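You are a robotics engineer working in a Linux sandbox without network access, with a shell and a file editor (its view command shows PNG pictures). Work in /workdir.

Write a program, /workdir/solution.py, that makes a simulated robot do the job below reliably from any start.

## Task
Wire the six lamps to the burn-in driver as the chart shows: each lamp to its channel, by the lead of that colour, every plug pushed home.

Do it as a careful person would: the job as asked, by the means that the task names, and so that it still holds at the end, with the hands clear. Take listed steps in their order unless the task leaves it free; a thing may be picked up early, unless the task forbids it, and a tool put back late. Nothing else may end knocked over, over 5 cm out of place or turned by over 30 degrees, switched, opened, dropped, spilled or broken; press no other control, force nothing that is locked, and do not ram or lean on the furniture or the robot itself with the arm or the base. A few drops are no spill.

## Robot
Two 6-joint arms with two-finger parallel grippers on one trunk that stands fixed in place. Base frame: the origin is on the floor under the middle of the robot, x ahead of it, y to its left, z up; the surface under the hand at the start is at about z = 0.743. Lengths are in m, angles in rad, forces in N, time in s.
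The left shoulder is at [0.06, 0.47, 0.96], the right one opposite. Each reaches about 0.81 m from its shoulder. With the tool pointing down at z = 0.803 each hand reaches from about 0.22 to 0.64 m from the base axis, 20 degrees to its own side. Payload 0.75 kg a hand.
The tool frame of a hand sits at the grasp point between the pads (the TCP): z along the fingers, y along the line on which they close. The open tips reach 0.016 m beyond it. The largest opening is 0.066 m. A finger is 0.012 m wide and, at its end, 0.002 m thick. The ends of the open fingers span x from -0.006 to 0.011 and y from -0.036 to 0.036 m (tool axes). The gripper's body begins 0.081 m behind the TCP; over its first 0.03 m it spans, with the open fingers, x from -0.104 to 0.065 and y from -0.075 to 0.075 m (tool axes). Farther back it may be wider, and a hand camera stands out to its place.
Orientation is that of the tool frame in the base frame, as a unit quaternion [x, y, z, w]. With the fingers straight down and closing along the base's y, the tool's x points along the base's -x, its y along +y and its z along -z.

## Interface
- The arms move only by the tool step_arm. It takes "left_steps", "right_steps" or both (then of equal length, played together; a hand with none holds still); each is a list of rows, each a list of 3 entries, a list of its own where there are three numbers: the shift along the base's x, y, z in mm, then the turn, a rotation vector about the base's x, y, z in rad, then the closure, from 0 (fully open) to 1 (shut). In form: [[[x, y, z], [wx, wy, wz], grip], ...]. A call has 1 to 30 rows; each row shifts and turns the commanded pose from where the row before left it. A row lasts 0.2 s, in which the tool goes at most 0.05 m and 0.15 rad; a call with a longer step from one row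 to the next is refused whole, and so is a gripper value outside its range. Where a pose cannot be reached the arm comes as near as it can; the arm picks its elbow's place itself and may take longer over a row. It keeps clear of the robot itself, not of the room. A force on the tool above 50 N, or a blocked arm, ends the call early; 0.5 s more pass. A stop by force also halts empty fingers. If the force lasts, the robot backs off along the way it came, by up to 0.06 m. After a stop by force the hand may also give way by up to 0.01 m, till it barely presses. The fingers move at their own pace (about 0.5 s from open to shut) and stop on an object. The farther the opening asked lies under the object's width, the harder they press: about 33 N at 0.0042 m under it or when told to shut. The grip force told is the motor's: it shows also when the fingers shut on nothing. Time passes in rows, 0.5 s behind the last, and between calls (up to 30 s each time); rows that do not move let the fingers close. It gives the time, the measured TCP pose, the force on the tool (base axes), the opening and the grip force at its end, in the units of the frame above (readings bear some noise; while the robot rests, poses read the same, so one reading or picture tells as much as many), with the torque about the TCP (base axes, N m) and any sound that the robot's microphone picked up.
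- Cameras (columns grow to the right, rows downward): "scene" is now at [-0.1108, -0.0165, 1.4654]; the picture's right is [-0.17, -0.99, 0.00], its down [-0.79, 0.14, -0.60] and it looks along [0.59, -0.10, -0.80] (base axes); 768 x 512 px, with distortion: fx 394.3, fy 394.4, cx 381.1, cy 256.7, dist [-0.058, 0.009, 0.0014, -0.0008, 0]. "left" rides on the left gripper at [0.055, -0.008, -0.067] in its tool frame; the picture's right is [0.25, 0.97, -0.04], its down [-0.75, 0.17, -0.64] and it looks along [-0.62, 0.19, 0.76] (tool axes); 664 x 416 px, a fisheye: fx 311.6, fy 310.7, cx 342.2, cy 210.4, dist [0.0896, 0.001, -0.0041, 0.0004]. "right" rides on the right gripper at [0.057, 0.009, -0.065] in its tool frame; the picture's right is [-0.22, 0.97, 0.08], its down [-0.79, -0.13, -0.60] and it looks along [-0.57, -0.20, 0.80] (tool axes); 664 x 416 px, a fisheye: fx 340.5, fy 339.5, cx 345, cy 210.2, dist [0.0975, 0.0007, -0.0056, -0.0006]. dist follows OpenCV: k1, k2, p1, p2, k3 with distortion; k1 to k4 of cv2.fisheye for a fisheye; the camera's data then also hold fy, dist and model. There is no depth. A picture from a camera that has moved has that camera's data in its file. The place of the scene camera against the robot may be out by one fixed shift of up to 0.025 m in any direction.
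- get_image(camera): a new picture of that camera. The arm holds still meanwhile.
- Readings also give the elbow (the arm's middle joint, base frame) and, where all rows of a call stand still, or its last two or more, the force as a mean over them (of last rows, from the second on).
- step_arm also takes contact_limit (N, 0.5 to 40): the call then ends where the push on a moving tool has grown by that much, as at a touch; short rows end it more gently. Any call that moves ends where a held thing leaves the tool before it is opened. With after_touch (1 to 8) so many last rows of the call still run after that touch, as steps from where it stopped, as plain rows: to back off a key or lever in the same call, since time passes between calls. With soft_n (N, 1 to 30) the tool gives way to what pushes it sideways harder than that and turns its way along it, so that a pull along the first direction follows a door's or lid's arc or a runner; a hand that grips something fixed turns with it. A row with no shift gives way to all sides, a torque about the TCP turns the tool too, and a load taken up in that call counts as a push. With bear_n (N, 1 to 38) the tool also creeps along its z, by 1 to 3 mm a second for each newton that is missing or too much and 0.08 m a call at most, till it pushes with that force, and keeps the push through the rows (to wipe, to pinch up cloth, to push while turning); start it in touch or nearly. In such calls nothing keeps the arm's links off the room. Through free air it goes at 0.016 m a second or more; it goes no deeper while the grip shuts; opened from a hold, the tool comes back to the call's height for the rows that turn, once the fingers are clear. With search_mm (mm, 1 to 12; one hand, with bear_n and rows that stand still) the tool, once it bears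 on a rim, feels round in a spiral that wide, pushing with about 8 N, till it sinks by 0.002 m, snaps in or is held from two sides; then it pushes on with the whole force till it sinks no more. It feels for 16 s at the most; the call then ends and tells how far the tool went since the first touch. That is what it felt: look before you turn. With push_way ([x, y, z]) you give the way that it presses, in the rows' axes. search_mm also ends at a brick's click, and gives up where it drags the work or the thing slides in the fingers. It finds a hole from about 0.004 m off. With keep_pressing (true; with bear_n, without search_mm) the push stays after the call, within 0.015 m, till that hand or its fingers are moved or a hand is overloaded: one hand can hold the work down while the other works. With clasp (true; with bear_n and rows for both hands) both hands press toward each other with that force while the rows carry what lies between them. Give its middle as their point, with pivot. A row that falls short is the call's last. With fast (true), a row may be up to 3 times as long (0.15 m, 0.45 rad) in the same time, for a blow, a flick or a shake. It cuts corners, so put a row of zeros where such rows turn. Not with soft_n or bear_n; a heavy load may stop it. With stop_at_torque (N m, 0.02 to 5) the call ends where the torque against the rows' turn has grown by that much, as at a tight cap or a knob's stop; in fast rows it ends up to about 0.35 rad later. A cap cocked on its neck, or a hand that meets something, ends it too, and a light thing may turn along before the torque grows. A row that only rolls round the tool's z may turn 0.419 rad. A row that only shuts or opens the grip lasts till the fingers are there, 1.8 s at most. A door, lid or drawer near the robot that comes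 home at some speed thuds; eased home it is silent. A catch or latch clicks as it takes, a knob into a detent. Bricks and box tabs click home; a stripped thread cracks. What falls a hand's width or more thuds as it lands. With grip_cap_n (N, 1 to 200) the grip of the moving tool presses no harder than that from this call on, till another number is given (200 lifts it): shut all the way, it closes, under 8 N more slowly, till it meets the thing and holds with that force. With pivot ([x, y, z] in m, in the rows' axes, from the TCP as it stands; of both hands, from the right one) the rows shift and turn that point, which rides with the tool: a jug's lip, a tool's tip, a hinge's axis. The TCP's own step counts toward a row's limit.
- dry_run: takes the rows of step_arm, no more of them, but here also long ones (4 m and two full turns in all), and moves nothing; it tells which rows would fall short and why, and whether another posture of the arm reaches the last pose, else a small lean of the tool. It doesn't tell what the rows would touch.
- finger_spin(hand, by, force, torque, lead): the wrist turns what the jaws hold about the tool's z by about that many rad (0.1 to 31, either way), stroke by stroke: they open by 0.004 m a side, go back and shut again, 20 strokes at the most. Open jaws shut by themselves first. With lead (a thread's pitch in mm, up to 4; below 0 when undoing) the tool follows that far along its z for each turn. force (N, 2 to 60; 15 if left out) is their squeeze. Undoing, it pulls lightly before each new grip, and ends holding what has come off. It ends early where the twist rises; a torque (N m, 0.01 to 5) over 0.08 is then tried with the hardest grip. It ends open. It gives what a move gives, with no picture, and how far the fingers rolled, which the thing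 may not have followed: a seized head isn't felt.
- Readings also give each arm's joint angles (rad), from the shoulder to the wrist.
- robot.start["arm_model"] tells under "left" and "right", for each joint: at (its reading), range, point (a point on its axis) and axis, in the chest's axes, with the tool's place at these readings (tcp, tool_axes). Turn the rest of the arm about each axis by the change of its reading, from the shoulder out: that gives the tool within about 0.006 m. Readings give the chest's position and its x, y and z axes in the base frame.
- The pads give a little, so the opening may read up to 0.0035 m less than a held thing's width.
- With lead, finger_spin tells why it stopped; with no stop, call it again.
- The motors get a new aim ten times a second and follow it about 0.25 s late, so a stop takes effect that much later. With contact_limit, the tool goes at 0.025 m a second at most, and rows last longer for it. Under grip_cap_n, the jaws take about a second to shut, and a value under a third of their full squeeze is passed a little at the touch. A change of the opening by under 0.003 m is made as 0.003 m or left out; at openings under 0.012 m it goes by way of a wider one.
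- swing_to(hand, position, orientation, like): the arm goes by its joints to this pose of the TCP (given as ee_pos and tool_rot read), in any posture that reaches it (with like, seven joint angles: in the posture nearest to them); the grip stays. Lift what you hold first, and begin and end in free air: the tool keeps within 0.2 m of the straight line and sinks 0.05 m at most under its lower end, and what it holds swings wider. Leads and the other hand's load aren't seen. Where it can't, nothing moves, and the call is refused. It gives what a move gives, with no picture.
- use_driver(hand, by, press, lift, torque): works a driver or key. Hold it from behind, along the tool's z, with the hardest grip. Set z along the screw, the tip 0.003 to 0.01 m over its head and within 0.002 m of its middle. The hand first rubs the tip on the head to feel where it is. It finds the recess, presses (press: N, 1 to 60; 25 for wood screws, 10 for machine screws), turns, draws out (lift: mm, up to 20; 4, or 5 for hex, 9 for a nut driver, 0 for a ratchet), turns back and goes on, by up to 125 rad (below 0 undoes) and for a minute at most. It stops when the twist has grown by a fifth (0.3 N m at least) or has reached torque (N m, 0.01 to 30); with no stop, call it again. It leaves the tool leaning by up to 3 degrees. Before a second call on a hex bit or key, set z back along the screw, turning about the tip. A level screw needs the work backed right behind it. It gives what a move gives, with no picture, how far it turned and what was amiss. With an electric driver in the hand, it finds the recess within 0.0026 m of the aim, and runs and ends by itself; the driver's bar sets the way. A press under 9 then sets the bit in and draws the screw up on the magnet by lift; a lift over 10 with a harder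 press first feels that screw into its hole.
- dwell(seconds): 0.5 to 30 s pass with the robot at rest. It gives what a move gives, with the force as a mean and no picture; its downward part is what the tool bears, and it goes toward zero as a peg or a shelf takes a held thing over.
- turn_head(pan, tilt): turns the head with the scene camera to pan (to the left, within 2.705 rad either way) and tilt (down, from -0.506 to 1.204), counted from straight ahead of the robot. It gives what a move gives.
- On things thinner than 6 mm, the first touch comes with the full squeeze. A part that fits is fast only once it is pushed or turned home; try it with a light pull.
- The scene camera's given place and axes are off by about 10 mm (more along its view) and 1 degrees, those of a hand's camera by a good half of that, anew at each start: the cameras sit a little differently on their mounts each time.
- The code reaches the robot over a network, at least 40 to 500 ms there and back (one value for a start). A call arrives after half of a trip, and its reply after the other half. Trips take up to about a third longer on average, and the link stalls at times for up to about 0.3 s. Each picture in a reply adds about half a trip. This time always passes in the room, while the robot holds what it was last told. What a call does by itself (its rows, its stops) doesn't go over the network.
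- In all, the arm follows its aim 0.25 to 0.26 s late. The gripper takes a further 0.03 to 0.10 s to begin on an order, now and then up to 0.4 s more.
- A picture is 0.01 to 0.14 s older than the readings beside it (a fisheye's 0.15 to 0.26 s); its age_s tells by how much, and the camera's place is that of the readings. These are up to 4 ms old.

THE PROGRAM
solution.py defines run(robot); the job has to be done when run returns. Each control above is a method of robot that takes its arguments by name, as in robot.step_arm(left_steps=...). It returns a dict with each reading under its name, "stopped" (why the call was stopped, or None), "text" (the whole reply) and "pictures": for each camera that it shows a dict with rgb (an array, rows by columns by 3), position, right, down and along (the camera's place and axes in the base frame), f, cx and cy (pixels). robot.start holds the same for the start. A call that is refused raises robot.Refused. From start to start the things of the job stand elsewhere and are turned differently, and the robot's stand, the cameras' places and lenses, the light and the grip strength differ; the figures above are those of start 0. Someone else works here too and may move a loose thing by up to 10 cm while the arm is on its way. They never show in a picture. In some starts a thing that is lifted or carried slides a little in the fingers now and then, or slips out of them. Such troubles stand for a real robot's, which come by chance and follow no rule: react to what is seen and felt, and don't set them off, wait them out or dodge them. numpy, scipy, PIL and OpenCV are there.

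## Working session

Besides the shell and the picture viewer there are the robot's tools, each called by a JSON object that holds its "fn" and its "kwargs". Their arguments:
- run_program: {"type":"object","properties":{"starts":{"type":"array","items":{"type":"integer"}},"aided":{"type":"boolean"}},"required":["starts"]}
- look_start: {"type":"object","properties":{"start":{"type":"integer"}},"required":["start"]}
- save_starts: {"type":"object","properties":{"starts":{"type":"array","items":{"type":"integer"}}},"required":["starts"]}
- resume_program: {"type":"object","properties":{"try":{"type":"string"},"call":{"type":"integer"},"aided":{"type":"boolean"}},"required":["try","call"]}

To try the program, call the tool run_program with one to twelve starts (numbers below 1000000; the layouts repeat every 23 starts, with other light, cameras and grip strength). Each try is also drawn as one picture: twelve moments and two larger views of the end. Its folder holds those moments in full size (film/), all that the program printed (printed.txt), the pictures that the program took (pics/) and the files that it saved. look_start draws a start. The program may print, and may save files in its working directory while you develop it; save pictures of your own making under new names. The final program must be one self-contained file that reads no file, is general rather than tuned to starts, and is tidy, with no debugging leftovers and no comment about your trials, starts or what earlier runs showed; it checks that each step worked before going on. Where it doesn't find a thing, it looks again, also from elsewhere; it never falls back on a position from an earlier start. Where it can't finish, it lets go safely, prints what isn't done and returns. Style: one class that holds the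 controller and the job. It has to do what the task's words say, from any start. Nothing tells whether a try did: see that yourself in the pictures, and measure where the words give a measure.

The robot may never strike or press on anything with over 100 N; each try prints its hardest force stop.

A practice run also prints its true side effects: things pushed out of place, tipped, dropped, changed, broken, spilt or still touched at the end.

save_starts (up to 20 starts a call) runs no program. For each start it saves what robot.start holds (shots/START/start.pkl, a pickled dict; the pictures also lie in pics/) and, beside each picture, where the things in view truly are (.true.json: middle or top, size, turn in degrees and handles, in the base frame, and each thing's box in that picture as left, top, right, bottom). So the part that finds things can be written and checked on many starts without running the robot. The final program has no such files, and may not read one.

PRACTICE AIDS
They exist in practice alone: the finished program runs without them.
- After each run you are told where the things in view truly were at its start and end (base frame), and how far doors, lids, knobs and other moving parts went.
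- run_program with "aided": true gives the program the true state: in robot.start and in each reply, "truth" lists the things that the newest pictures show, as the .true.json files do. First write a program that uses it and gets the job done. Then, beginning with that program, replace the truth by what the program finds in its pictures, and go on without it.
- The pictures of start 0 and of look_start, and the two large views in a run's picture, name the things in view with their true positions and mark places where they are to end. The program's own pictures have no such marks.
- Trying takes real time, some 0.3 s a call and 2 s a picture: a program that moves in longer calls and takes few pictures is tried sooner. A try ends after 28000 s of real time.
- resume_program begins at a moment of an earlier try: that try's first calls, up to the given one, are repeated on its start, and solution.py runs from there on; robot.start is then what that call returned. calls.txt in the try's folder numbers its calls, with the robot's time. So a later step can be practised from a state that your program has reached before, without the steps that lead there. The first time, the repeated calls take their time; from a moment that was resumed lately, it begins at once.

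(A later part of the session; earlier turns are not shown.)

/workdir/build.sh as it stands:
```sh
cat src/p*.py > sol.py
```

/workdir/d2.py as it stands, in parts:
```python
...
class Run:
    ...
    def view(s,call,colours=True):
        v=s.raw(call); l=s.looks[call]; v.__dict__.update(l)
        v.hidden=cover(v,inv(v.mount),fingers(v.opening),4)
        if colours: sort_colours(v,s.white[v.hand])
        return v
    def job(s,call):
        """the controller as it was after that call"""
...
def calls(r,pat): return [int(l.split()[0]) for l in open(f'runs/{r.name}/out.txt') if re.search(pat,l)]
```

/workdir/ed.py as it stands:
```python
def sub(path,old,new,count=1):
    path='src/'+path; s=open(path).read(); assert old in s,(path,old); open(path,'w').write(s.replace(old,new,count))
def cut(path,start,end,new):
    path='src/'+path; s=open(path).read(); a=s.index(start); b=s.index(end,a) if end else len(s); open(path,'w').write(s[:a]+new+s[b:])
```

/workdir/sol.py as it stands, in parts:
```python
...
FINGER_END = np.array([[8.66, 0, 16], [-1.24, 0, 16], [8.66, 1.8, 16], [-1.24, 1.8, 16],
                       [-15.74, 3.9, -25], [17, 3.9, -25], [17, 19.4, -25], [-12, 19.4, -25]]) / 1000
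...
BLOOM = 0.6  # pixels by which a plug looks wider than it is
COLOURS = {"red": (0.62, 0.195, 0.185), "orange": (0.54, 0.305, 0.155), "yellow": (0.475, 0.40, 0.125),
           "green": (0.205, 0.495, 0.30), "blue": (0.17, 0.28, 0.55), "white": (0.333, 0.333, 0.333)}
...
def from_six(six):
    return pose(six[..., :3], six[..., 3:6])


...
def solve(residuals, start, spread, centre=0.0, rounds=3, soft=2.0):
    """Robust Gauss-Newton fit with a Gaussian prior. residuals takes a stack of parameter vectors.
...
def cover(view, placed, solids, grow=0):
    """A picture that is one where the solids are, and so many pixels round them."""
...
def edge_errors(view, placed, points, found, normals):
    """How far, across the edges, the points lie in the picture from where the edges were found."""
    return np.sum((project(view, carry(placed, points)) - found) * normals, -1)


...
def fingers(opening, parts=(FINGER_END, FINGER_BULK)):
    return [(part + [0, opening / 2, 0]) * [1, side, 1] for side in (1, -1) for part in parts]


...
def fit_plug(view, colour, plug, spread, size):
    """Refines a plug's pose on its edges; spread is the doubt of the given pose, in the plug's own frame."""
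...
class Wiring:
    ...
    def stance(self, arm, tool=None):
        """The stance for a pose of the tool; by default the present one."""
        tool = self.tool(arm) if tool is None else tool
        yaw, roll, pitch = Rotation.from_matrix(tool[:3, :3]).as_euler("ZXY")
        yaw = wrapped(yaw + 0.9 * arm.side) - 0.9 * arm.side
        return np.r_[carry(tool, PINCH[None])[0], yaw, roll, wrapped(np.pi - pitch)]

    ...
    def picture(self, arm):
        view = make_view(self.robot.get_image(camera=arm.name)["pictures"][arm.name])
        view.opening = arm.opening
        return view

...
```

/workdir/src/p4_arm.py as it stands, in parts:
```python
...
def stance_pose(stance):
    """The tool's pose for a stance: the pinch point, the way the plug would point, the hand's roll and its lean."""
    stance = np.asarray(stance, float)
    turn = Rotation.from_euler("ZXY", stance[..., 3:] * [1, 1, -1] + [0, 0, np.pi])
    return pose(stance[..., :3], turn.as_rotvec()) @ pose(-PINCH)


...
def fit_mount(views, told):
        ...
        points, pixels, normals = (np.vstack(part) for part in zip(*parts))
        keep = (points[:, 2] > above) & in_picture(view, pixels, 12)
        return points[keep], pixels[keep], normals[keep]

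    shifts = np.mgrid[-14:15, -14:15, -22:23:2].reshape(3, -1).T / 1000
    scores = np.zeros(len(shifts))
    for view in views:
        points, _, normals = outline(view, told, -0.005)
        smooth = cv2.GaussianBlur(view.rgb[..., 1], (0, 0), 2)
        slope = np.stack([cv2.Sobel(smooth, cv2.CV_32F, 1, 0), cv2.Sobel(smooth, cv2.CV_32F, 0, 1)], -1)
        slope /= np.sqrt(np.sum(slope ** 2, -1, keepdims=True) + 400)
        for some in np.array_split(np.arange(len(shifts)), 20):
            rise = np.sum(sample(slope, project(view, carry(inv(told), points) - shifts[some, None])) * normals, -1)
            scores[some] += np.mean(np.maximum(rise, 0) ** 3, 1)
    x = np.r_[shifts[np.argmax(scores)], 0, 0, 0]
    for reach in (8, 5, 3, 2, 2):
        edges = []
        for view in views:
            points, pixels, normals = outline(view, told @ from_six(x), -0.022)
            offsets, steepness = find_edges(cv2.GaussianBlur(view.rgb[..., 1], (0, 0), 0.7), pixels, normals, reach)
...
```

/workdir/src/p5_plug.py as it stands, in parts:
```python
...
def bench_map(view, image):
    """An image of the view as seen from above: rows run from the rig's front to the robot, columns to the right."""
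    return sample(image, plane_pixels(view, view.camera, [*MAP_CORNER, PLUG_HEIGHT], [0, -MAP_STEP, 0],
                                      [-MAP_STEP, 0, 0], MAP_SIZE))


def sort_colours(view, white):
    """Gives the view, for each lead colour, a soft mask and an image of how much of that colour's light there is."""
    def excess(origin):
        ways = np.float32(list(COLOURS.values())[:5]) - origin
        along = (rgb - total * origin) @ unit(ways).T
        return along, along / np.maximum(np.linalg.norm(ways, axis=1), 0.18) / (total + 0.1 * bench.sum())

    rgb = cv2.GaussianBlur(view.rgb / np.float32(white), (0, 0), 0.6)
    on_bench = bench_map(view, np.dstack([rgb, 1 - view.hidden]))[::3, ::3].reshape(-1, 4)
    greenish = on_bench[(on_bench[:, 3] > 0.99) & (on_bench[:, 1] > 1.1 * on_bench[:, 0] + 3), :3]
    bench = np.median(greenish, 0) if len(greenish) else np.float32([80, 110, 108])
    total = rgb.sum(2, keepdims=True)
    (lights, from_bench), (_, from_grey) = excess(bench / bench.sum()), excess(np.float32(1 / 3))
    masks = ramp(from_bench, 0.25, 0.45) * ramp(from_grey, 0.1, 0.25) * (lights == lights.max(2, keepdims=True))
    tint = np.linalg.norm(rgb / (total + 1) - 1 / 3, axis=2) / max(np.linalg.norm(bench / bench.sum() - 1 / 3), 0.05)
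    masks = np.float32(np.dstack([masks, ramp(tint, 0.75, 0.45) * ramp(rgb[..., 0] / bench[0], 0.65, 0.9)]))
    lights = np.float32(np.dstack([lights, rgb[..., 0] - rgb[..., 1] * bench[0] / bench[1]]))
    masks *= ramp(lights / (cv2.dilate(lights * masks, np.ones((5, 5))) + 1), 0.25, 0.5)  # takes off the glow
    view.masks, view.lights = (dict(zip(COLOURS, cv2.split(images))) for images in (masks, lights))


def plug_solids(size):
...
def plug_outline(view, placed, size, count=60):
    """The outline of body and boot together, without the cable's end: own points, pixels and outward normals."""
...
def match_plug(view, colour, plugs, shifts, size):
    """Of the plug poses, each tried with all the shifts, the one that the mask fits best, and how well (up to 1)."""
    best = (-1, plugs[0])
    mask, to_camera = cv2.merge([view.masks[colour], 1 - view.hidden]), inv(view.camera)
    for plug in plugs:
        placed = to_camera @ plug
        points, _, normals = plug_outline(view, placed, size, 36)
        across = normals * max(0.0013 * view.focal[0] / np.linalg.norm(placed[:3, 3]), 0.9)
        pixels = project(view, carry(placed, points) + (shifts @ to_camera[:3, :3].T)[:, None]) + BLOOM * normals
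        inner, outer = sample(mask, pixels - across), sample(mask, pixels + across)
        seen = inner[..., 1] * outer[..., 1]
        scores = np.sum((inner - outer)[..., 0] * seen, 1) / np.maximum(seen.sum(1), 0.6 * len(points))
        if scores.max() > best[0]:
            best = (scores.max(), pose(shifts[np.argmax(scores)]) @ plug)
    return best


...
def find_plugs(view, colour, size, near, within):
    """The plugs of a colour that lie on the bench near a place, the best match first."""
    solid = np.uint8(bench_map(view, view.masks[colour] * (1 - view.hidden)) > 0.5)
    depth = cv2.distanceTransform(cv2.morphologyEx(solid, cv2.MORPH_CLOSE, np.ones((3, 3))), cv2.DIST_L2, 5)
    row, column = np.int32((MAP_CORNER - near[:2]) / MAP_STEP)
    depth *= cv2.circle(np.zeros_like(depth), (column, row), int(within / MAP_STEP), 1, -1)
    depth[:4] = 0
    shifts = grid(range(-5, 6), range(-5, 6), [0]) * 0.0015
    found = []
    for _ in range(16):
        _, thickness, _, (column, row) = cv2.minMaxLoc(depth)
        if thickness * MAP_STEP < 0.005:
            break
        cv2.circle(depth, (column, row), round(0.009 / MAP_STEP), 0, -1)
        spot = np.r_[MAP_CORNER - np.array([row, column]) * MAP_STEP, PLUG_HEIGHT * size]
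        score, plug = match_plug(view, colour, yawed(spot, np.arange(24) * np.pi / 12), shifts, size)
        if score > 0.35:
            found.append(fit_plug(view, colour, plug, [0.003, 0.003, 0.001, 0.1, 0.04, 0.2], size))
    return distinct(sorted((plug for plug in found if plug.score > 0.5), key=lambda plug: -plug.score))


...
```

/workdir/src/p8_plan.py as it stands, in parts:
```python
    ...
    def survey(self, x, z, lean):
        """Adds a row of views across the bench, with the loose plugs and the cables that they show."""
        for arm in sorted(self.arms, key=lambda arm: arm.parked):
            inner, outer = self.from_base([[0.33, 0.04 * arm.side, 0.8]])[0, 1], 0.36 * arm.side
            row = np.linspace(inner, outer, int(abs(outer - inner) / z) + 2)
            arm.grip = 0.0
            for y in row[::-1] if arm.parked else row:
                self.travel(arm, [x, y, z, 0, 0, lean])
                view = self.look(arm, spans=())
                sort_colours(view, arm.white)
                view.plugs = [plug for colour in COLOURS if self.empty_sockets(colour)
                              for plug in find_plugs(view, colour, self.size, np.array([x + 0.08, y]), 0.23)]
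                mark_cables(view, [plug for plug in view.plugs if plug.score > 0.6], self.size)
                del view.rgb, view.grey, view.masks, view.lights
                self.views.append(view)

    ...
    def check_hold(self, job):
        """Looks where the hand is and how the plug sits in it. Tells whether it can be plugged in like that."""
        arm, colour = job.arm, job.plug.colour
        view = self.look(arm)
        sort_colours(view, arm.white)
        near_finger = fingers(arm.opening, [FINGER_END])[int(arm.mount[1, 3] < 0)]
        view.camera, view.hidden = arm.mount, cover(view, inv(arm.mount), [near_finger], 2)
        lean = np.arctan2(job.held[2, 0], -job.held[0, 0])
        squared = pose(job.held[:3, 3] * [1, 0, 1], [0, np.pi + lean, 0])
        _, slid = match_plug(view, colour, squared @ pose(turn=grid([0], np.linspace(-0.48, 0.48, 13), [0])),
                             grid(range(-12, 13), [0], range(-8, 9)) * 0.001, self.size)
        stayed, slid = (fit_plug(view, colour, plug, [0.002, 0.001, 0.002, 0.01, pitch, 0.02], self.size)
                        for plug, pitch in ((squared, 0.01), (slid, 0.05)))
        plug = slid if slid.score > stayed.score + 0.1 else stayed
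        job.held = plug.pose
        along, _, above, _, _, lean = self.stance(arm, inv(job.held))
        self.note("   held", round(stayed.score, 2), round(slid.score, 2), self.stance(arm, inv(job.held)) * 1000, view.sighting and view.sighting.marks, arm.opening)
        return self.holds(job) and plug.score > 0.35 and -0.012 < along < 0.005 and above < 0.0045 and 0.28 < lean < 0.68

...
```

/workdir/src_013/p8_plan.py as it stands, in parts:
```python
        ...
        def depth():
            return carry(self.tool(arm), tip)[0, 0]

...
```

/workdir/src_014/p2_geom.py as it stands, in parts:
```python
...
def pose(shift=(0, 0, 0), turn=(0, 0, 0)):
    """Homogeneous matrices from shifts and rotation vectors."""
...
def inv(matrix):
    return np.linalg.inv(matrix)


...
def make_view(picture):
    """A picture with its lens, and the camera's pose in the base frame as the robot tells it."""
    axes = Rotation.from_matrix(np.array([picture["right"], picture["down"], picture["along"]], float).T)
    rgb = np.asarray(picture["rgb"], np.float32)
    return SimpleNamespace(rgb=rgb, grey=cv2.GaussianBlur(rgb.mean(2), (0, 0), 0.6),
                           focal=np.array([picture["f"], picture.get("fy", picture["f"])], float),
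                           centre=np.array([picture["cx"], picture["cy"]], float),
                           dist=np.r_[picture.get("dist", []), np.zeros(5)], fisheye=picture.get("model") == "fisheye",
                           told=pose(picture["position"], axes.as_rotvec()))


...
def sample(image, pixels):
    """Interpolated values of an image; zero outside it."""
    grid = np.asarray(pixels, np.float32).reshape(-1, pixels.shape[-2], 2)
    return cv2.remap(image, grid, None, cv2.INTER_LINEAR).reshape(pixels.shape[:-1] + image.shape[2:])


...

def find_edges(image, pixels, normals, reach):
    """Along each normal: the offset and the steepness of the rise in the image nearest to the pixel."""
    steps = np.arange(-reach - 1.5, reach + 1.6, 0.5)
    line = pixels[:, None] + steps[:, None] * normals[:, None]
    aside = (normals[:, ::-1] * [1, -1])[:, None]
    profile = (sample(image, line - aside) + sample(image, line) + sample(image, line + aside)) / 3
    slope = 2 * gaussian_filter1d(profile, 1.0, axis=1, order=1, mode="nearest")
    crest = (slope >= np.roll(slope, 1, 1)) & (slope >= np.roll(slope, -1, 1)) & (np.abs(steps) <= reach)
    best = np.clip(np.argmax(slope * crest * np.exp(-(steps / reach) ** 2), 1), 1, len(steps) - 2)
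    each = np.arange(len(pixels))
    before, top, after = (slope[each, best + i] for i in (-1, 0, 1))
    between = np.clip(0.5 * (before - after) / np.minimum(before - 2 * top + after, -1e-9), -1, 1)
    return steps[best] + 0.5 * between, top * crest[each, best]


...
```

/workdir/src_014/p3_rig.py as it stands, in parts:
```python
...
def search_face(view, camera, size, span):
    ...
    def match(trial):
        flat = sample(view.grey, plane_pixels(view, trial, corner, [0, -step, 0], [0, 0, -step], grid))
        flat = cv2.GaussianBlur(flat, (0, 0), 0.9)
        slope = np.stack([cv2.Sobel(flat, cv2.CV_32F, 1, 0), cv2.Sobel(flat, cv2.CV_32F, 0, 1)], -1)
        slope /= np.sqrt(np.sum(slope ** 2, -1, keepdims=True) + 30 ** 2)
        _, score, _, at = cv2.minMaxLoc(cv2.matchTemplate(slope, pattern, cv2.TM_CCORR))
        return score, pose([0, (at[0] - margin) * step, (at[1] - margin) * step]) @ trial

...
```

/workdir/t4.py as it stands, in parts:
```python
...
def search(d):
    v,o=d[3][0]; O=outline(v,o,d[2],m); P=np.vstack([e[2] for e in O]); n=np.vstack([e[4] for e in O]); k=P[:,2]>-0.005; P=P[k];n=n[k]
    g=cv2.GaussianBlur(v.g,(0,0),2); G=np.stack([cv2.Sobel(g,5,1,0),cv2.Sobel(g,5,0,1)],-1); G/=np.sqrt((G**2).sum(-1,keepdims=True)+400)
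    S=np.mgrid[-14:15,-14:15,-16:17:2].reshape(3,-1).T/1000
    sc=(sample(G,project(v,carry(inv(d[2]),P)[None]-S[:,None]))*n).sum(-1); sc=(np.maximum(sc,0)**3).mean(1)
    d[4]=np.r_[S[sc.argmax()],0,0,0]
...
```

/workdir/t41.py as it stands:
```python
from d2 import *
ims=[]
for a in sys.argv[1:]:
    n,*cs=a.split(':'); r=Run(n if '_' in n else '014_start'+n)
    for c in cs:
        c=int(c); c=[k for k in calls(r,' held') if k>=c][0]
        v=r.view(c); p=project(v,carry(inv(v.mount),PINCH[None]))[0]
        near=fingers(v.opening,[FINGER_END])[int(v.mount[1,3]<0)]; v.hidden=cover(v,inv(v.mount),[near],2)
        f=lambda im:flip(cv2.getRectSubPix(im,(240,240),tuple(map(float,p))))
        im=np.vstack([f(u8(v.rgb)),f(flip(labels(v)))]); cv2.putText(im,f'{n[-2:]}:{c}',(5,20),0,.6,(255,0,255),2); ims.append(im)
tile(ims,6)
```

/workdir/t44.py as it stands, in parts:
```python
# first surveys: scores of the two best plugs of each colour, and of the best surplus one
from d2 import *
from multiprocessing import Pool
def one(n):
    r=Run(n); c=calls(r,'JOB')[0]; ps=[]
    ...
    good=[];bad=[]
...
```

View /workdir/v/a.png

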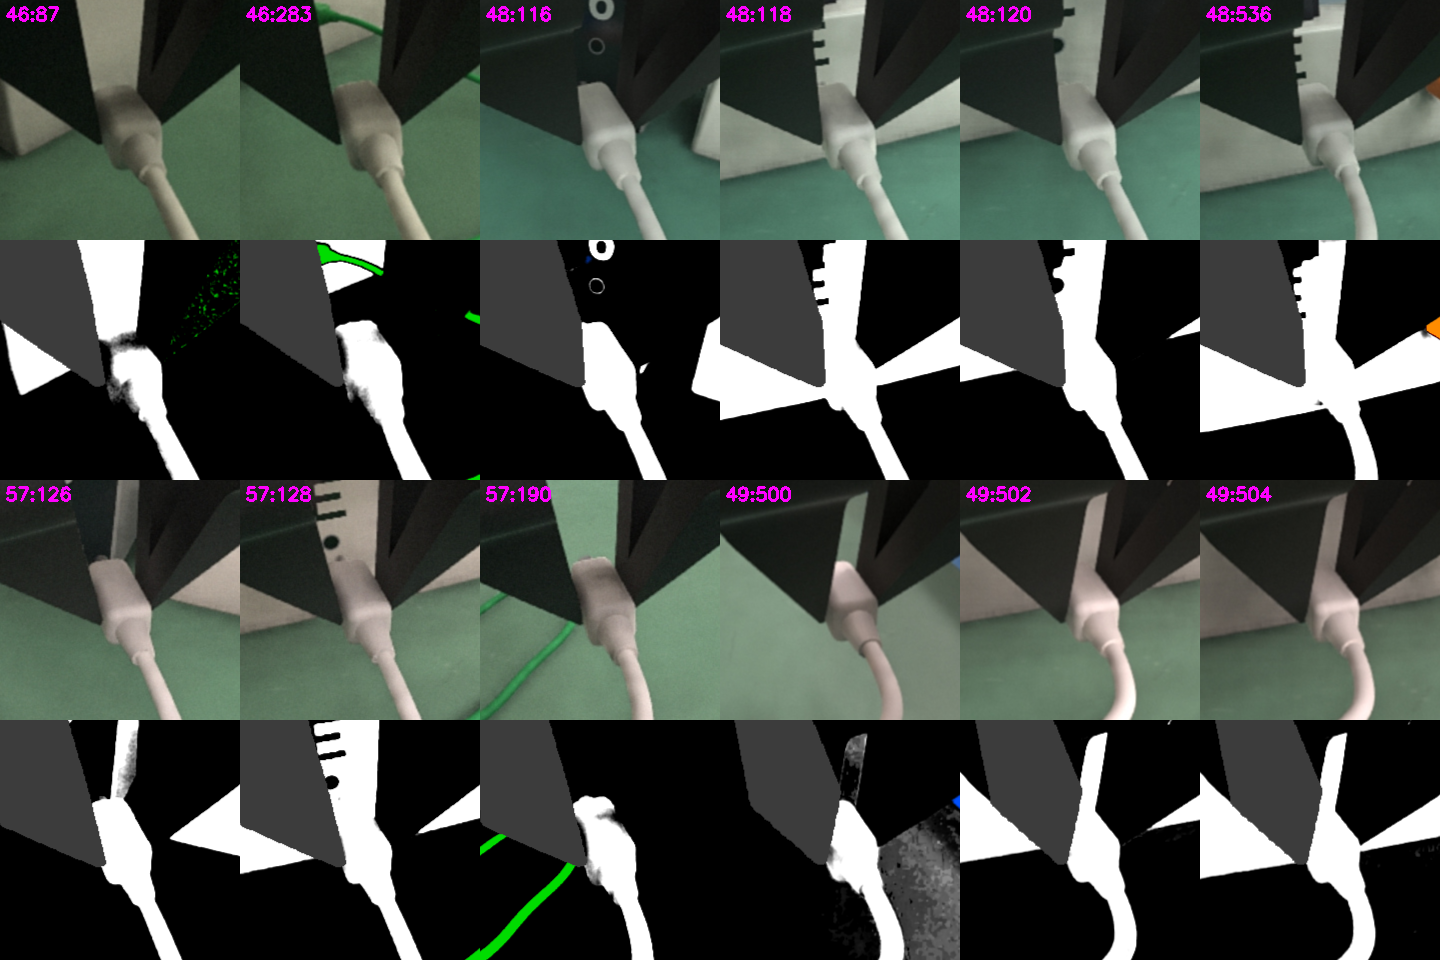

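```bash
cd /workdir && export OMP_NUM_THREADS=1 OPENBLAS_NUM_THREADS=1; cat > t45.py <<'E'
# replays check_hold chains; prints per job the scores and poses
from d2 import *
from multiprocessing import Pool
def one(n):
    r=Run(n); out=[]; j=r.job(calls(r,'JOB')[0]); notes=[]; j.note=lambda *a:notes.append(a)
    for l in open(f'runs/{n}/out.txt'):
        t=l.split()
        if len(t)<3: continue
        if t[1]=='JOB':
            lean=float(re.findall(r'\[([^\]]*)\]',l)[0].split()[5])/1000; job=SimpleNamespace(arm=j.arms[t[2]=='right'],plug=SimpleNamespace(colour=t[3],socket=None),socket=t[4],along=0,held=None); line=[f'{n[-2:]}:{t[0]} {t[3]} {t[4]}']; out.append(line)
        if t[1]=='held' and re.search(sys.argv[1],job.plug.colour):
            c=int(t[0]); old=np.array(re.findall(r'\[([^\]]*)\]',l)[0].split(),float)/1000
            if job.held is None: job.held=inv(stance_pose(old if float(t[2])>.8 else [-0.002,0,0.001,0,0,lean]))
            j.look=lambda arm:r.view(c,False); job.arm.opening=r.looks[c]['opening']
            ok=j.check_hold(job); a=[x for x in notes if 'held' in x[0]][-1]
            line.append(f'{c}:{a[1]:.2f}/{a[2]:.2f}[{a[3][0]:.1f},{a[3][2]:.1f},{a[3][5]:.0f}]'+('' if ok else 'NO')+('DIFF' if np.abs(a[3][[0,2]]-old[[0,2]]*1000).max()>.8 else '')+('LOW' if max(a[1:3])<.75 else ''))
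    return [' '.join(l) for l in out if len(l)>1]
if __name__=='__main__':
    for o in Pool(2).map(one,[d.split('/')[1] for d in sorted(glob.glob('runs/014_*'))]):
        for l in o:
            if len(sys.argv)<3 or re.search('NO|DIFF|LOW',l): print(l[:260])
E
python3 - <<'E'
from ed import *
f='p5_plug.py'
sub(f,'''    view.masks, view.lights = (dict(zip(COLOURS, cv2.split(images))) for images in (masks, lights))
''','''    view.masks, view.lights = (dict(zip(COLOURS, cv2.split(images))) for images in (masks, lights))
    view.bench = np.float32((rgb[..., 1] > 1.1 * rgb[..., 0] + 3) & (from_bench[..., 4] < 0.2))
''')
sub(f,'''    mask, to_camera = cv2.merge([view.masks[colour], 1 - view.hidden]), inv(view.camera)
''','''    mask, to_camera = cv2.merge([view.masks[colour], 1 - view.hidden]), inv(view.camera)
''')
sub(f,'''        scores = np.sum((inner - outer)[..., 0] * seen, 1) / np.maximum(seen.sum(1), 0.6 * len(points))
''','''        edge = np.sum(sample(view.slope, pixels) * normals, -1) ** 2  # tells it from its own colour behind it
        fits = inner[..., 0] - outer[..., 0] * (1 - edge * inner[..., 0])
        scores = np.sum(fits * seen, 1) / np.maximum(seen.sum(1), 0.6 * len(points))
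''')
sub(f,'''    view.bench = ''','''    view.slope = slopes(view.grey, 1.2, 5)
    view.bench = ''')
sub(f,'''    depth[:4] = 0
''','''    depth *= cv2.morphologyEx(cv2.medianBlur(np.uint8(bench_map(view, view.bench)), 5), cv2.MORPH_CLOSE, np.ones((41, 41)))
    depth[:4] = 0
''')
sub('p2_geom.py','''def find_edges(''','''def slopes(image, blur, faint):
    """For each pixel, the way in which the image rises: of length one, or less where the rise is faint."""
    smooth = cv2.GaussianBlur(image, (0, 0), blur)
    slope = np.dstack([cv2.Sobel(smooth, cv2.CV_32F, 1, 0), cv2.Sobel(smooth, cv2.CV_32F, 0, 1)])
    return slope / np.sqrt(np.sum(slope ** 2, -1, keepdims=True) + faint ** 2)


def find_edges(''')
cut('p3_rig.py','''        flat = cv2.GaussianBlur(flat, (0, 0), 0.9)''','''        _, score, _, at''','')
sub('p3_rig.py','cv2.matchTemplate(slope, pattern','cv2.matchTemplate(slopes(flat, 0.9, 30), pattern')
cut('p4_arm.py','''        smooth = cv2.GaussianBlur(view.rgb[..., 1], (0, 0), 2)''','''        for some in''','''        slope = slopes(view.rgb[..., 1], 2, 20)
''')
sub('p8_plan.py','del view.rgb, view.grey, view.masks, view.lights','del view.rgb, view.grey, view.masks, view.lights, view.slope, view.bench')
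E
sh build.sh; python3 t44.py; python3 t45.py white
```

```text
014_start46 [] surplus []
014_start47 [] surplus [('r', 0.67, -8, 14), ('g', 0.81, -217, 83), ('w', 0.73, 0, -280)]
014_start48 [] surplus [('b', 0.56, -166, -7), ('w', 0.6, -337, 187)]
014_start49 [] surplus [('g', 0.6, -148, -200), ('b', 0.7, -288, 66), ('w', 0.55, -65, -146)]
014_start50 [] surplus [('r', 0.57, -65, -23), ('b', 0.82, -299, 133), ('b', 0.62, -301, 81)]
014_start51 [] surplus [('r', 0.7, -51, 56), ('b', 0.68, -321, 199), ('w', 0.89, 1, 370), ('w', 0.78, 0, 212), ('w', 0.69, 0, 240), ('w', 0.67, 0, 322), ('w', 0.66, 0, 292)]
014_start52 [] surplus [('w', 0.6, -344, 279), ('w', 0.58, -342, 169)]
014_start53 [] surplus []
014_start54 [] surplus [('r', 0.55, -53, 230), ('r', 0.5, -23, 186), ('o', 0.74, -232, -157), ('o', 0.7, -230, -126), ('y', 0.62, -186, 171), ('g', 0.76, -140, -119), ('g', 0.51, -138, -183), ('w', 0.82, 0, 269), ('w', 0.75, 1, 310), ('w', 0.64, -355, -184), ('w', 0.65, -352, -79)]
014_start55 [] surplus [('g', 0.7, -160, -52), ('w', 0.54, -341, 185)]
014_start56 [] surplus [('o', 0.69, -244, -256), ('o', 0.54, -256, -223), ('w', 0.84, 0, 375), ('w', 0.87, -5, 205), ('w', 0.77, -3, 288), ('w', 0.75, -1, 342), ('w', 0.75, -3, 263), ('w', 0.74, 5, 325), ('w', 0.74, -4, 237)]
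014_start57 [] surplus []
0.9792361111111112 [90. 93. 95. 97.] 26.122878551483154
46:78 white E 87:0.28/0.61[6.1,-1.5,520]NODIFFLOW
46:275 white E 283:0.65/0.80[3.1,-1.8,456]DIFF
46:302 white E 311:0.90/0.91[-2.8,0.9,364] 313:0.88/0.86[-3.2,1.0,364] 315:0.96/0.95[-3.1,1.0,365]
47:151 white E 159:1.00/1.00[-2.5,0.9,369] 161:0.87/0.87[-2.6,1.2,368] 163:0.98/0.98[-2.5,1.1,366]
47:191 white 6 200:1.00/1.00[-3.4,1.3,482]DIFF
47:221 white 6 231:1.00/1.00[-1.1,1.7,466] 233:1.00/1.00[-1.0,1.6,464] 235:1.00/1.00[-0.8,1.5,463]
48:108 white E 116:1.00/1.00[-1.5,1.8,466] 118:0.96/0.96[-1.3,1.8,466]DIFF 120:0.88/0.89[-1.3,2.0,466]DIFF 131:0.87/0.89[-1.2,1.8,466]DIFF 133:0.94/0.95[-1.1,1.7,466]DIFF 144:0.91/0.92[-1.1,1.7,466]DIFF 146:0.94/0.95[-1.1,1.6,465]DIFF 155:0.93/0.93[-1.0,1.7,46
48:484 white 6 493:1.00/1.00[-0.2,0.5,378] 495:1.00/1.00[0.1,0.4,376] 497:1.00/1.00[0.2,0.3,374]
48:525 white E 534:1.00/1.00[-1.8,1.0,553] 536:0.86/0.87[-1.7,0.9,551]DIFF 538:0.92/0.89[-2.3,1.7,550]DIFF 542:0.83/0.80[-2.5,1.7,548]DIFF 545:0.81/0.70[-2.3,1.2,547]DIFF
48:609 white E 617:1.00/1.00[-1.9,0.7,380] 619:0.94/0.96[-2.0,0.8,380] 621:0.86/0.92[-1.9,0.8,380]
49:492 white E 500:0.97/0.94[-0.2,-0.6,401]DIFF 502:0.90/0.92[1.7,-1.8,401]DIFF 504:0.91/0.91[2.4,-2.4,401]
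49:534 white 6 546:0.84/0.93[-3.0,0.1,374] 549:0.87/0.94[-3.1,0.2,378] 551:0.88/0.95[-2.9,0.0,381]
53:92 white E 100:1.00/1.00[-1.6,1.4,377] 102:0.97/0.96[-1.8,1.5,377] 104:0.98/0.98[-1.9,1.7,378]
53:130 white 6 139:1.00/1.00[-1.5,2.7,380] 141:1.00/1.00[-1.2,2.5,377] 143:1.00/1.00[-1.0,2.5,375] 153:1.00/1.00[-1.0,2.4,373] 155:1.00/1.00[-1.0,2.5,371]
54:183 white 6 192:1.00/0.99[0.8,0.3,544] 194:1.00/1.00[2.4,-0.6,547] 196:1.00/1.00[3.1,-1.0,551]DIFF
55:83 white E 91:0.96/0.95[-2.3,-1.2,378]
56:157 white E 165:0.89/0.89[-2.3,2.6,358] 167:0.95/0.95[-2.3,2.5,358] 169:0.92/0.85[-2.3,2.4,359]
56:455 white 6 463:0.97/0.99[-0.7,1.7,382] 465:1.00/1.00[-0.7,1.7,380] 467:1.00/1.00[-0.7,1.7,378]
57:118 white E 126:0.99/0.99[-2.1,0.7,382] 128:0.92/0.93[-1.9,0.4,382]DIFF
57:149 white E 158:1.00/1.00[-2.7,0.0,369] 160:0.95/0.94[-2.7,0.3,366]DIFF
57:181 white E 190:0.83/0.83[0.5,-1.0,375]DIFF 192:0.83/0.83[1.7,-2.6,374]DIFF 194:0.89/0.88[2.0,-3.0,374]DIFF
```

```bash
cd /workdir && export OMP_NUM_THREADS=1 OPENBLAS_NUM_THREADS=1; cat > t46.py <<'E'
# depth bias of the held-plug fit for several edge images
from d2 import *
import sol
from multiprocessing import Pool
fe0=sol.find_edges
def fe(image,pixels,normals,reach):
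    if image.ndim==2: return fe0(image,pixels,normals,reach)
    steps = np.arange(-reach - 1.5, reach + 1.6, 0.5)
    line = pixels[:, None] + steps[:, None] * normals[:, None]
    aside = (normals[:, ::-1] * [1, -1])[:, None]
    profile = (sample(image, line - aside) + sample(image, line) + sample(image, line + aside)) / 3
    slope = np.linalg.norm(2 * gaussian_filter1d(profile, 1.0, axis=1, order=1, mode="nearest"),axis=2)
    crest = (slope >= np.roll(slope, 1, 1)) & (slope >= np.roll(slope, -1, 1)) & (np.abs(steps) <= reach)
    best = np.clip(np.argmax(slope * crest * np.exp(-(steps / reach) ** 2), 1), 1, len(steps) - 2)
    each = np.arange(len(pixels))
    before, top, after = (slope[each, best + i] for i in (-1, 0, 1))
    between = np.clip(0.5 * (before - after) / np.minimum(before - 2 * top + after, -1e-9), -1, 1)
    return steps[best] + 0.5 * between, np.sqrt(top * crest[each, best])
sol.find_edges=fe
def one(n):
    r=Run(n); out=[]; j=r.job(calls(r,'JOB')[0])
    for l in open(f'runs/{n}/out.txt'):
        t=l.split()
        if len(t)<3: continue
        if t[1]=='JOB': lean=float(re.findall(r'\[([^\]]*)\]',l)[0].split()[5])/1000; col=t[3]; arm=j.arms[t[2]=='right']; h=None; jb=int(t[0])
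        if t[1]=='held':
            c=int(t[0]); old=np.array(re.findall(r'\[([^\]]*)\]',l)[0].split(),float)/1000
            if h is None: h=inv(stance_pose(old*[1,0,1,0,0,1] if float(t[2])>.8 else [-0.002,0,0.001,0,0,lean]))
            v=r.view(c); v.camera=arm.mount; v.hidden=cover(v,inv(arm.mount),[fingers(v.opening,[FINGER_END])[int(arm.mount[1,3]<0)]],2)
            rgb=cv2.GaussianBlur(v.rgb,(0,0),.6); res=[]
            for im in (v.lights[col],rgb[...,0] if col=='white' else v.lights[col],rgb,np.log(rgb+10)*80,rgb**2/200):
                v.lights[col]=im; p=h
                for _ in range(2): p=fit_plug(v,col,p,[.002,.001,.002,.01,.01,.02],r.size).pose
                res.append(j.stance(arm,inv(p))[[0,1,2]]*1000)
            out.append((n[-2:],jb,col,c,np.array(res)))
    return out
if __name__=='__main__':
    R=sum(Pool(2).map(one,[d.split('/')[1] for d in sorted(glob.glob('runs/014_*'))]),[])
    pickle.dump(R,open('/tmp/R.pkl','wb'))
    np.set_printoptions(precision=2)
    for col in COLOURS:
        A=np.array([x[4] for x in R if x[2]==col]); keys=[x[:2] for x in R if x[2]==col]
        within=np.concatenate([A[[k==q for k in keys]]-A[[k==q for k in keys]].mean(0) for q in set(keys)])
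        print(col,len(A),'above mean',A[:,:,2].mean(0),'sd',A[:,:,2].std(0),'within',within[:,:,2].std(0))
E
python3 t46.py
```

```text
red 39 above mean [1.21 1.21 1.23 1.61 1.16] sd [0.83 0.83 0.85 1.02 0.88] within [0.18 0.18 0.23 0.5  0.17]
orange 27 above mean [2.02 2.02 2.01 2.17 2.27] sd [0.91 0.91 0.94 1.15 0.95] within [0.15 0.15 0.16 0.37 0.15]
yellow 35 above mean [1.28 1.28 1.13 1.9  1.36] sd [1.17 1.17 1.15 1.22 1.17] within [0.17 0.17 0.16 0.37 0.28]
green 38 above mean [1.05 1.05 0.29 0.65 0.14] sd [0.78 0.78 0.85 1.05 0.77] within [0.2  0.2  0.26 0.35 0.17]
blue 27 above mean [1.01 1.01 0.84 1.09 0.85] sd [1.18 1.18 1.23 1.4  1.2 ] within [0.14 0.14 0.17 0.42 0.16]
white 63 above mean [0.9  1.19 1.32 0.93 1.73] sd [1.22 0.88 1.07 1.04 1.12] within [0.23 0.19 0.45 0.46 0.45]
```

```bash
cd /workdir && export OMP_NUM_THREADS=1 OPENBLAS_NUM_THREADS=1; python3 - <<'E'
from ed import *
f='p5_plug.py'
sub(f,'''    view.slope = slopes(view.grey, 1.2, 5)
''','''    view.lights["white"] = rgb[..., 0]
''')
sub(f,'''        edge = np.sum(sample(view.slope, pixels) * normals, -1) ** 2  # tells it from its own colour behind it
        fits = inner[..., 0] - outer[..., 0] * (1 - edge * inner[..., 0])
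''','''        fits = (inner - outer)[..., 0]
        if view.slopes is not None:  # faint edges tell a plug from its own colour behind it
            fits += (inner * outer)[..., 0] * np.sum(sample(view.slopes, pixels) * normals, -1) ** 2
''')
sub('p2_geom.py',"told=pose(picture[\"position\"], axes.as_rotvec()))","told=pose(picture[\"position\"], axes.as_rotvec()), slopes=None)")
sub('p8_plan.py','view.lights, view.slope, view.bench','view.lights, view.bench')
sub('p8_plan.py','''        lean = np.arctan2(job.held''','''        view.slopes = slopes(view.grey, 1.2, 5)
        lean = np.arctan2(job.held''')
sub('p8_plan.py','slid.score > stayed.score + 0.1 else','slid.score > max(stayed.score + 0.1, 0.75) else')
sub('p8_plan.py','plug.score > 0.35 and -0.012','plug.score > 0.3 and -0.012')
E
sh build.sh; python3 t44.py; python3 t45.py . x; grep -h "inspect E" runs/014_*/out.txt | cut -c1-70
```

```text
014_start46 [('w', 0.63)] surplus []
014_start47 [('y', 0.77)] surplus [('g', 0.81, -217, 83)]
014_start48 [] surplus []
014_start49 [('w', 0.71), ('w', 0.72)] surplus []
014_start50 [('r', 0.69)] surplus [('b', 0.8, -299, 133), ('b', 0.57, -301, 81), ('w', 0.56, -40, -176)]
014_start51 [] surplus [('w', 0.53, 2, 370)]
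014_start52 [] surplus []
014_start53 [] surplus []
014_start54 [('o', 0.58), ('g', 0.68)] surplus [('o', 0.58, -239, -100), ('g', 0.55, -140, -119)]
014_start55 [] surplus [('g', 0.69, -160, -52)]
014_start56 [] surplus [('o', 0.56, -244, -256)]
014_start57 [] surplus []
0.9411805555555556 [68.9 81.2 89.  93. ] 24.200929164886475
46:78 white E 87:0.28/0.61[-2.0,1.0,430]NODIFFLOW
46:275 white E 283:0.69/0.80[3.1,-1.9,451]DIFF
47:191 white 6 200:1.00/1.00[-3.5,1.5,481]DIFF
48:108 white E 116:1.00/1.00[-1.6,1.8,466] 118:0.94/0.95[-1.7,1.9,466]DIFF 120:0.88/0.89[-1.4,2.0,466]DIFF 131:0.87/0.89[-1.1,1.8,466]DIFF 133:0.94/0.95[-1.1,1.7,466]DIFF 144:0.92/0.93[-1.1,1.7,466]DIFF 146:0.94/0.95[-1.0,1.6,466]DIFF 155:0.93/0.92[-1.1,1.6,46
48:525 white E 534:1.00/1.00[-1.9,1.0,553] 536:0.85/0.87[-1.8,0.9,551]DIFF 538:0.91/0.89[-2.3,1.6,550]DIFF 542:0.83/0.82[-2.4,1.6,549]DIFF 545:0.81/0.71[-2.6,1.3,547]DIFF
49:492 white E 500:0.90/0.91[-0.9,-0.2,402]DIFF 502:0.92/0.92[0.7,-0.9,401]DIFF 504:0.92/0.91[1.5,-1.5,401]DIFF
54:183 white 6 192:1.00/0.98[0.5,0.3,544] 194:1.00/1.00[2.4,-0.6,547] 196:1.00/1.00[3.1,-1.0,551]DIFF
56:493 green D 502:0.97/0.98[-1.3,0.6,567] 505:0.66/0.85[-4.3,5.8,1031]NODIFF 507:0.85/0.85[-4.7,4.6,1031]NODIFF
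57:118 white E 126:0.99/0.99[-2.6,1.0,382] 128:0.93/0.94[-2.4,0.9,381]DIFF
57:149 white E 158:1.00/1.00[-2.9,0.2,369] 160:0.95/0.95[-2.4,0.1,367]DIFF
93 inspect E 0.08 [-4.2 -1.0 -2.7 87.2 -149.7 -2.7] True
289 inspect E 0.08 [-3.5 5.6 -2.7 -33.3 -145.1 -285.1] True
330 inspect E 0.6 [-0.4 -0.1 -0.1 11.9 8.5 0.3] True
176 inspect E 0.6 [-0.3 -0.2 -0.1 -24.2 9.6 3.4] True
667 inspect E 0.65 [-0.6 -0.0 -0.1 -7.0 3.4 -3.4] True
172 inspect E 0.08 [-2.9 -4.4 -2.6 -104.2 -162.8 239.2] True
551 inspect E 0.08 [-3.3 5.4 -2.7 -9.9 -148.4 -265.4] True
635 inspect E 0.59 [-0.3 -0.3 -0.1 2.0 8.1 6.2] True
521 inspect E 0.58 [-0.4 0.1 -0.1 -17.0 12.2 -10.9] True
806 inspect E 0.67 [-0.9 0.4 -0.1 -0.2 8.8 -31.1] True
117 inspect E 0.8 [-0.6 -0.0 -0.1 35.6 9.6 -4.0] True
182 inspect E 0.63 [-0.7 -0.1 -0.1 15.5 6.5 -5.0] True
861 inspect E 0.63 [-0.7 -0.1 -0.1 -2.8 9.0 -10.7] True
134 inspect E 0.07 [-2.9 -5.0 -2.6 -30.2 -154.7 233.6] True
166 inspect E 0.05 [-2.6 2.6 -5.2 45.0 -306.3 -242.5] True
209 inspect E 0.64 [-0.4 0.1 -0.2 15.1 11.7 -10.2] True
```

```bash
cd /workdir && export OMP_NUM_THREADS=1 OPENBLAS_NUM_THREADS=1; awk '$1>=183' runs/014_start54/out.txt | cut -c1-150; awk '$1>=493 && $1<540' runs/014_start56/out.txt | cut -c1-120;  python3 t41.py 54:192:194:196 56:502:505:507
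```

```text
183 plugs r98(-145,211,-1.4) o72(-254,-71,1.8) o64(-236,-163,-1.5) y88(-193,146,-1.9) y70(-145,141,-1.5) g74(-158,-66,1.9) g67(-164,-101,1.8) b97(-215
183 JOB left white 6 0.0 0.64 0.78 [-110  -27    6 1245    0  543] False
185    refit 0.95 0.07 [-0.0 0.4 1.8 9.1 -53.9 46.4]
185    blocked [0.0 0.1 0.1] 0.78
187    refit 0.81 0.12 [5.7 0.0 -3.6 -94.8 -36.9 -28.0]
187    blocked [0.0 0.1 0.1] 0.78
190    shut 0.0109
192    held 0.78 0.76 [0.3 -1.3 0.2 20.5 0.4 568.7] 67 0.0109
194    held 0.99 0.99 [3.1 -0.3 -0.9 11.9 1.6 568.9] 107 0.0109
196    held 0.92 0.92 [4.0 -0.0 -1.4 11.9 1.1 570.8] 87 0.0109
198    pin [0.1 -0.4 0.0] roll -0.1 stretch 0.519
493 plugs o96(-271,-190,1.6) g98(-288,72,1.8) b57(-204,136,-1.2) missing 1
493 JOB left green D 0.0 1.47 0.5 [-287   70    6 1800    0  557] False
496    refit 0.96 0.09 [-4.0 1.0 0.3 -25.4 -0.2 -22.9]
496    blocked [0.0 0.1 0.1] 0.5
498    refit 0.67 0.13 [-1.5 0.5 1.0 28.8 22.6 1.7]
498    blocked [0.1 0.4 0.3] 0.5
500    shut 0.0112
502    held 0.94 0.96 [-1.3 -0.1 0.6 -0.2 -0.6 568.6] None 0.0112
505    held 0.66 0.74 [-1.9 -0.0 1.3 -6.2 -1.0 567.4] 87 0.0112
507    held 0.71 0.71 [-2.3 -0.1 1.6 -3.2 -1.0 566.2] 128 0.0112
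509    pin [0.3 1.3 -0.6] roll -0.5 stretch 0.539
510    push 4 1.8 20 False
511    push 8 2.6 26 False
512    push 12 3.7 33 False
513    push 16 5.8 32 False
514    push 20 7.0 40 False
515    push 24 7.4 49 False
516    CALL stopped in row 2 (left hand): the force on the tool passed its limit at 50 N (the readings are from after th
516    push 28 7.4 18 False
520 inspect D 0.89 [-3.7 1.0 -0.1 58.7 9.6 1.8] True
520 FAILED
533 plugs o96(-271,-190,1.6) b59(-204,135,-1.3) missing 1
533 JOB right green D 0.0 0.31 0.5 [ -20 -202   41    2    0  370] False
537    shut 0.0112
538    pin [7.4 -1.5 -1.9] roll 0.01 stretch 0.578
539    push 4 7.7 19 False
```

View /workdir/v/a.png

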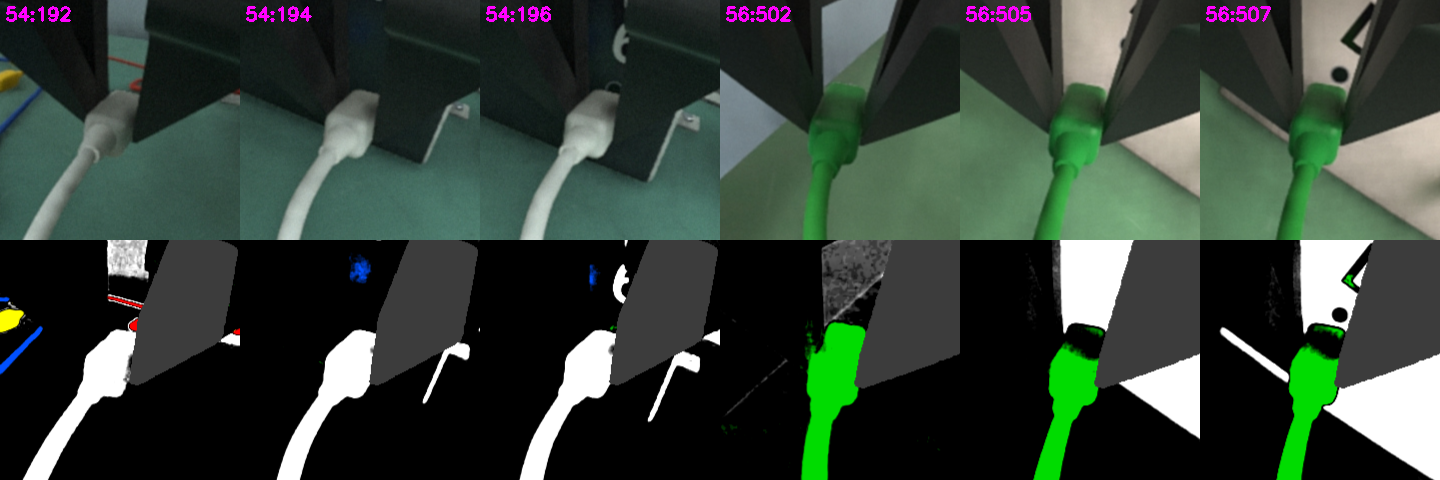

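```bash
cd /workdir && export OMP_NUM_THREADS=1 OPENBLAS_NUM_THREADS=1; python3 - <<'E'
from ed import *
f='p5_plug.py'
sub(f,'''        if view.slopes is not None:  # faint edges tell a plug from its own colour behind it
            fits += (inner * outer)[..., 0] * np.sum(sample(view.slopes, pixels) * normals, -1) ** 2
''','''        if view.slopes is not None:  # faint edges count too: in shade, in glare, or with the same colour behind
            fits = np.maximum(fits, np.sum(sample(view.slopes, pixels) * normals, -1) ** 2)
''')
E
sh build.sh; python3 t45.py . x; cat > t47.py <<'E'
from d2 import *
from multiprocessing import Pool
def fit(view, colour, plug, spread, size, im, sb):
    x, darkness, placed = np.zeros(7), -im, inv(view.camera) @ plug
    per_mm = view.focal[0] / np.linalg.norm(placed[:3, 3]) / 1000
    for reach in np.maximum(np.array([2.5, 1.8, 1.2, 0.8, 0.6]) * per_mm, 1.5):
        points, pixels, normals = plug_outline(view, placed @ from_six(x), size)
        offsets, steepness = find_edges(darkness, pixels, normals, reach)
        found = pixels + (offsets[:, None] - BLOOM) * normals
        keep = (sample(1 - view.hidden, found) > 0.9) & (sample(view.masks[colour], found - normals) > 0.3)
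        keep &= steepness > 0.3 * np.percentile(steepness, 80)
        if keep.sum() < 10: break
        x = solve(lambda xs:(edge_errors(view, placed @ from_six(xs), points[keep], found[keep], normals[keep])+xs[:,6:]) * 2 / reach, x, spread+[sb], soft=0.6, rounds=2)[0]
    return plug@from_six(x),x[6]
def one(n):
    r=Run(n); out=[]; j=r.job(calls(r,'JOB')[0])
    for l in open(f'runs/{n}/out.txt'):
        t=l.split()
        if len(t)<3: continue
        if t[1]=='JOB': lean=float(re.findall(r'\[([^\]]*)\]',l)[0].split()[5])/1000; col=t[3]; arm=j.arms[t[2]=='right']; h=None; jb=int(t[0])
        if t[1]=='held':
            c=int(t[0]); old=np.array(re.findall(r'\[([^\]]*)\]',l)[0].split(),float)/1000
            if h is None: h=inv(stance_pose(old*[1,0,1,0,0,1] if float(t[2])>.8 else [-0.002,0,0.001,0,0,lean]))
            v=r.view(c); v.camera=arm.mount; v.hidden=cover(v,inv(arm.mount),[fingers(v.opening,[FINGER_END])[int(arm.mount[1,3]<0)]],2)
            res=[]
            for im,sb in ((v.lights[col],1e-3),(v.lights[col],.5),(v.masks[col],1e-3),(v.masks[col],.5),(v.masks[col]*np.sqrt(abs(v.lights[col])),1e-3),(v.masks[col]*np.sqrt(abs(v.lights[col])),.5)):
                p=h
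                for _ in range(2): p,b=fit(v,col,p,[.002,.001,.002,.01,.01,.02],r.size,im,sb)
                res.append(np.r_[j.stance(arm,inv(p))[[0,1,2]]*1000,b])
            out.append((n[-2:],jb,col,c,np.array(res)))
    return out
if __name__=='__main__':
    R=sum(Pool(2).map(one,[d.split('/')[1] for d in sorted(glob.glob('runs/014_*'))]),[])
    np.set_printoptions(precision=2)
    for col in COLOURS:
        A=np.array([x[4] for x in R if x[2]==col]); keys=[x[:2] for x in R if x[2]==col]
        within=np.concatenate([A[[k==q for k in keys]]-A[[k==q for k in keys]].mean(0) for q in set(keys)])
        print(col,len(A),'above mean',A[:,:,2].mean(0),'sd',A[:,:,2].std(0),'within',within[:,:,2].std(0),'bloom',A[:,1::2,3].mean(0))
    for x in R:
        if x[:2] in (('54',183),('49',492),('46',275),('57',181),('55',83)): print(x[:4],x[4][:,2],x[4][1::2,3])
E
python3 t47.py
```

```text
46:78 white E 87:0.37/0.89[4.0,-0.4,514]DIFF
46:275 white E 283:0.77/0.99[5.7,-2.9,435]NO
47:191 white 6 200:1.00/1.00[-3.5,1.5,481]DIFF
48:108 white E 116:1.00/1.00[-1.6,1.8,466] 118:0.94/0.94[-1.7,1.9,466]DIFF 120:0.88/0.89[-1.4,2.0,466]DIFF 131:0.87/0.89[-1.1,1.8,466]DIFF 133:0.94/0.95[-1.1,1.7,466]DIFF 144:0.92/0.93[-1.1,1.7,466]DIFF 146:0.94/0.95[-1.0,1.6,466]DIFF 155:0.93/0.92[-1.1,1.6,46
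48:525 white E 534:1.00/1.00[-1.9,1.0,553] 536:0.86/0.86[-1.8,0.9,551]DIFF 538:0.91/0.89[-2.3,1.6,550]DIFF 542:0.83/0.82[-2.4,1.6,549]DIFF 545:0.84/0.86[-2.6,1.3,547]DIFF
49:492 white E 500:0.87/0.89[-0.9,-0.2,402]DIFF 502:0.92/0.92[0.7,-0.9,401]DIFF 504:0.92/0.91[1.5,-1.5,401]DIFF
54:183 white 6 192:1.00/0.98[0.5,0.3,544] 194:1.00/1.00[2.4,-0.6,547] 196:1.00/1.00[3.1,-1.0,551]DIFF
57:118 white E 126:0.99/0.99[-2.6,1.0,382] 128:0.93/0.94[-2.4,0.9,381]DIFF
57:149 white E 158:1.00/1.00[-2.9,0.2,369] 160:0.95/0.95[-2.4,0.1,367]DIFF
red 39 above mean [1.21 1.19 0.94 1.05 1.12 1.19] sd [0.83 0.81 1.13 1.02 1.09 1.  ] within [0.18 0.15 0.55 0.43 0.51 0.39] bloom [-0.02  0.06  0.04]
orange 27 above mean [2.02 1.92 1.35 1.56 1.58 1.72] sd [0.91 0.86 1.07 1.01 1.09 1.02] within [0.15 0.11 0.33 0.27 0.28 0.23] bloom [-0.05  0.11  0.08]
yellow 35 above mean [1.28 1.19 0.71 0.89 0.93 1.06] sd [1.17 1.13 1.12 1.09 1.11 1.08] within [0.17 0.16 0.3  0.27 0.25 0.24] bloom [-0.06  0.09  0.06]
green 38 above mean [1.05 0.99 1.18 1.21 1.34 1.32] sd [0.78 0.72 0.96 0.89 0.94 0.87] within [0.2  0.18 0.45 0.38 0.43 0.36] bloom [-0.02  0.   -0.02]
blue 27 above mean [1.01 0.99 0.69 0.86 0.9  1.01] sd [1.17 1.15 1.16 1.13 1.17 1.14] within [0.14 0.13 0.5  0.4  0.46 0.37] bloom [-0.01  0.09  0.07]
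white 63 above mean [1.19 1.19 0.69 0.85 0.79 0.93] sd [0.88 0.85 1.13 1.07 1.17 1.09] within [0.2  0.16 0.35 0.31 0.35 0.29] bloom [-0.01  0.1   0.09]
('46', 275, 'white', 283) [ 0.66  0.69 -0.91 -0.13  0.08  0.1 ] [ 0.07 -0.06  0.04]
('49', 492, 'white', 500) [ 0.3   0.22 -0.58 -0.61 -0.5  -0.52] [-0.1  -0.02 -0.02]
('49', 492, 'white', 502) [-0.26 -0.33 -2.04 -1.66 -2.23 -1.65] [0.01 0.44 0.42]
('49', 492, 'white', 504) [-0.35 -0.34 -1.52 -1.21 -1.88 -1.41] [0.01 0.37 0.46]
('54', 183, 'white', 192) [ 0.24  0.38 -0.19  0.06 -0.14  0.11] [-0.03  0.17  0.16]
('54', 183, 'white', 194) [-0.52 -0.08 -0.69 -0.22 -0.6  -0.21] [0.23 0.33 0.29]
('54', 183, 'white', 196) [-0.63 -0.21 -0.68 -0.26 -0.58 -0.17] [0.3  0.33 0.32]
('55', 83, 'white', 91) [-1.12 -0.99 -1.7  -1.53 -1.57 -1.41] [0.08 0.11 0.09]
('57', 181, 'white', 190) [ 0.98  0.77 -1.38 -1.   -1.28 -0.93] [-0.16  0.19  0.19]
('57', 181, 'white', 192) [ 0.8   0.66 -1.48 -1.44 -1.66 -1.4 ] [-0.21  0.39  0.37]
('57', 181, 'white', 194) [ 0.8   0.81 -1.25 -1.17 -1.59 -1.15] [-0.23  0.4   0.39]
```

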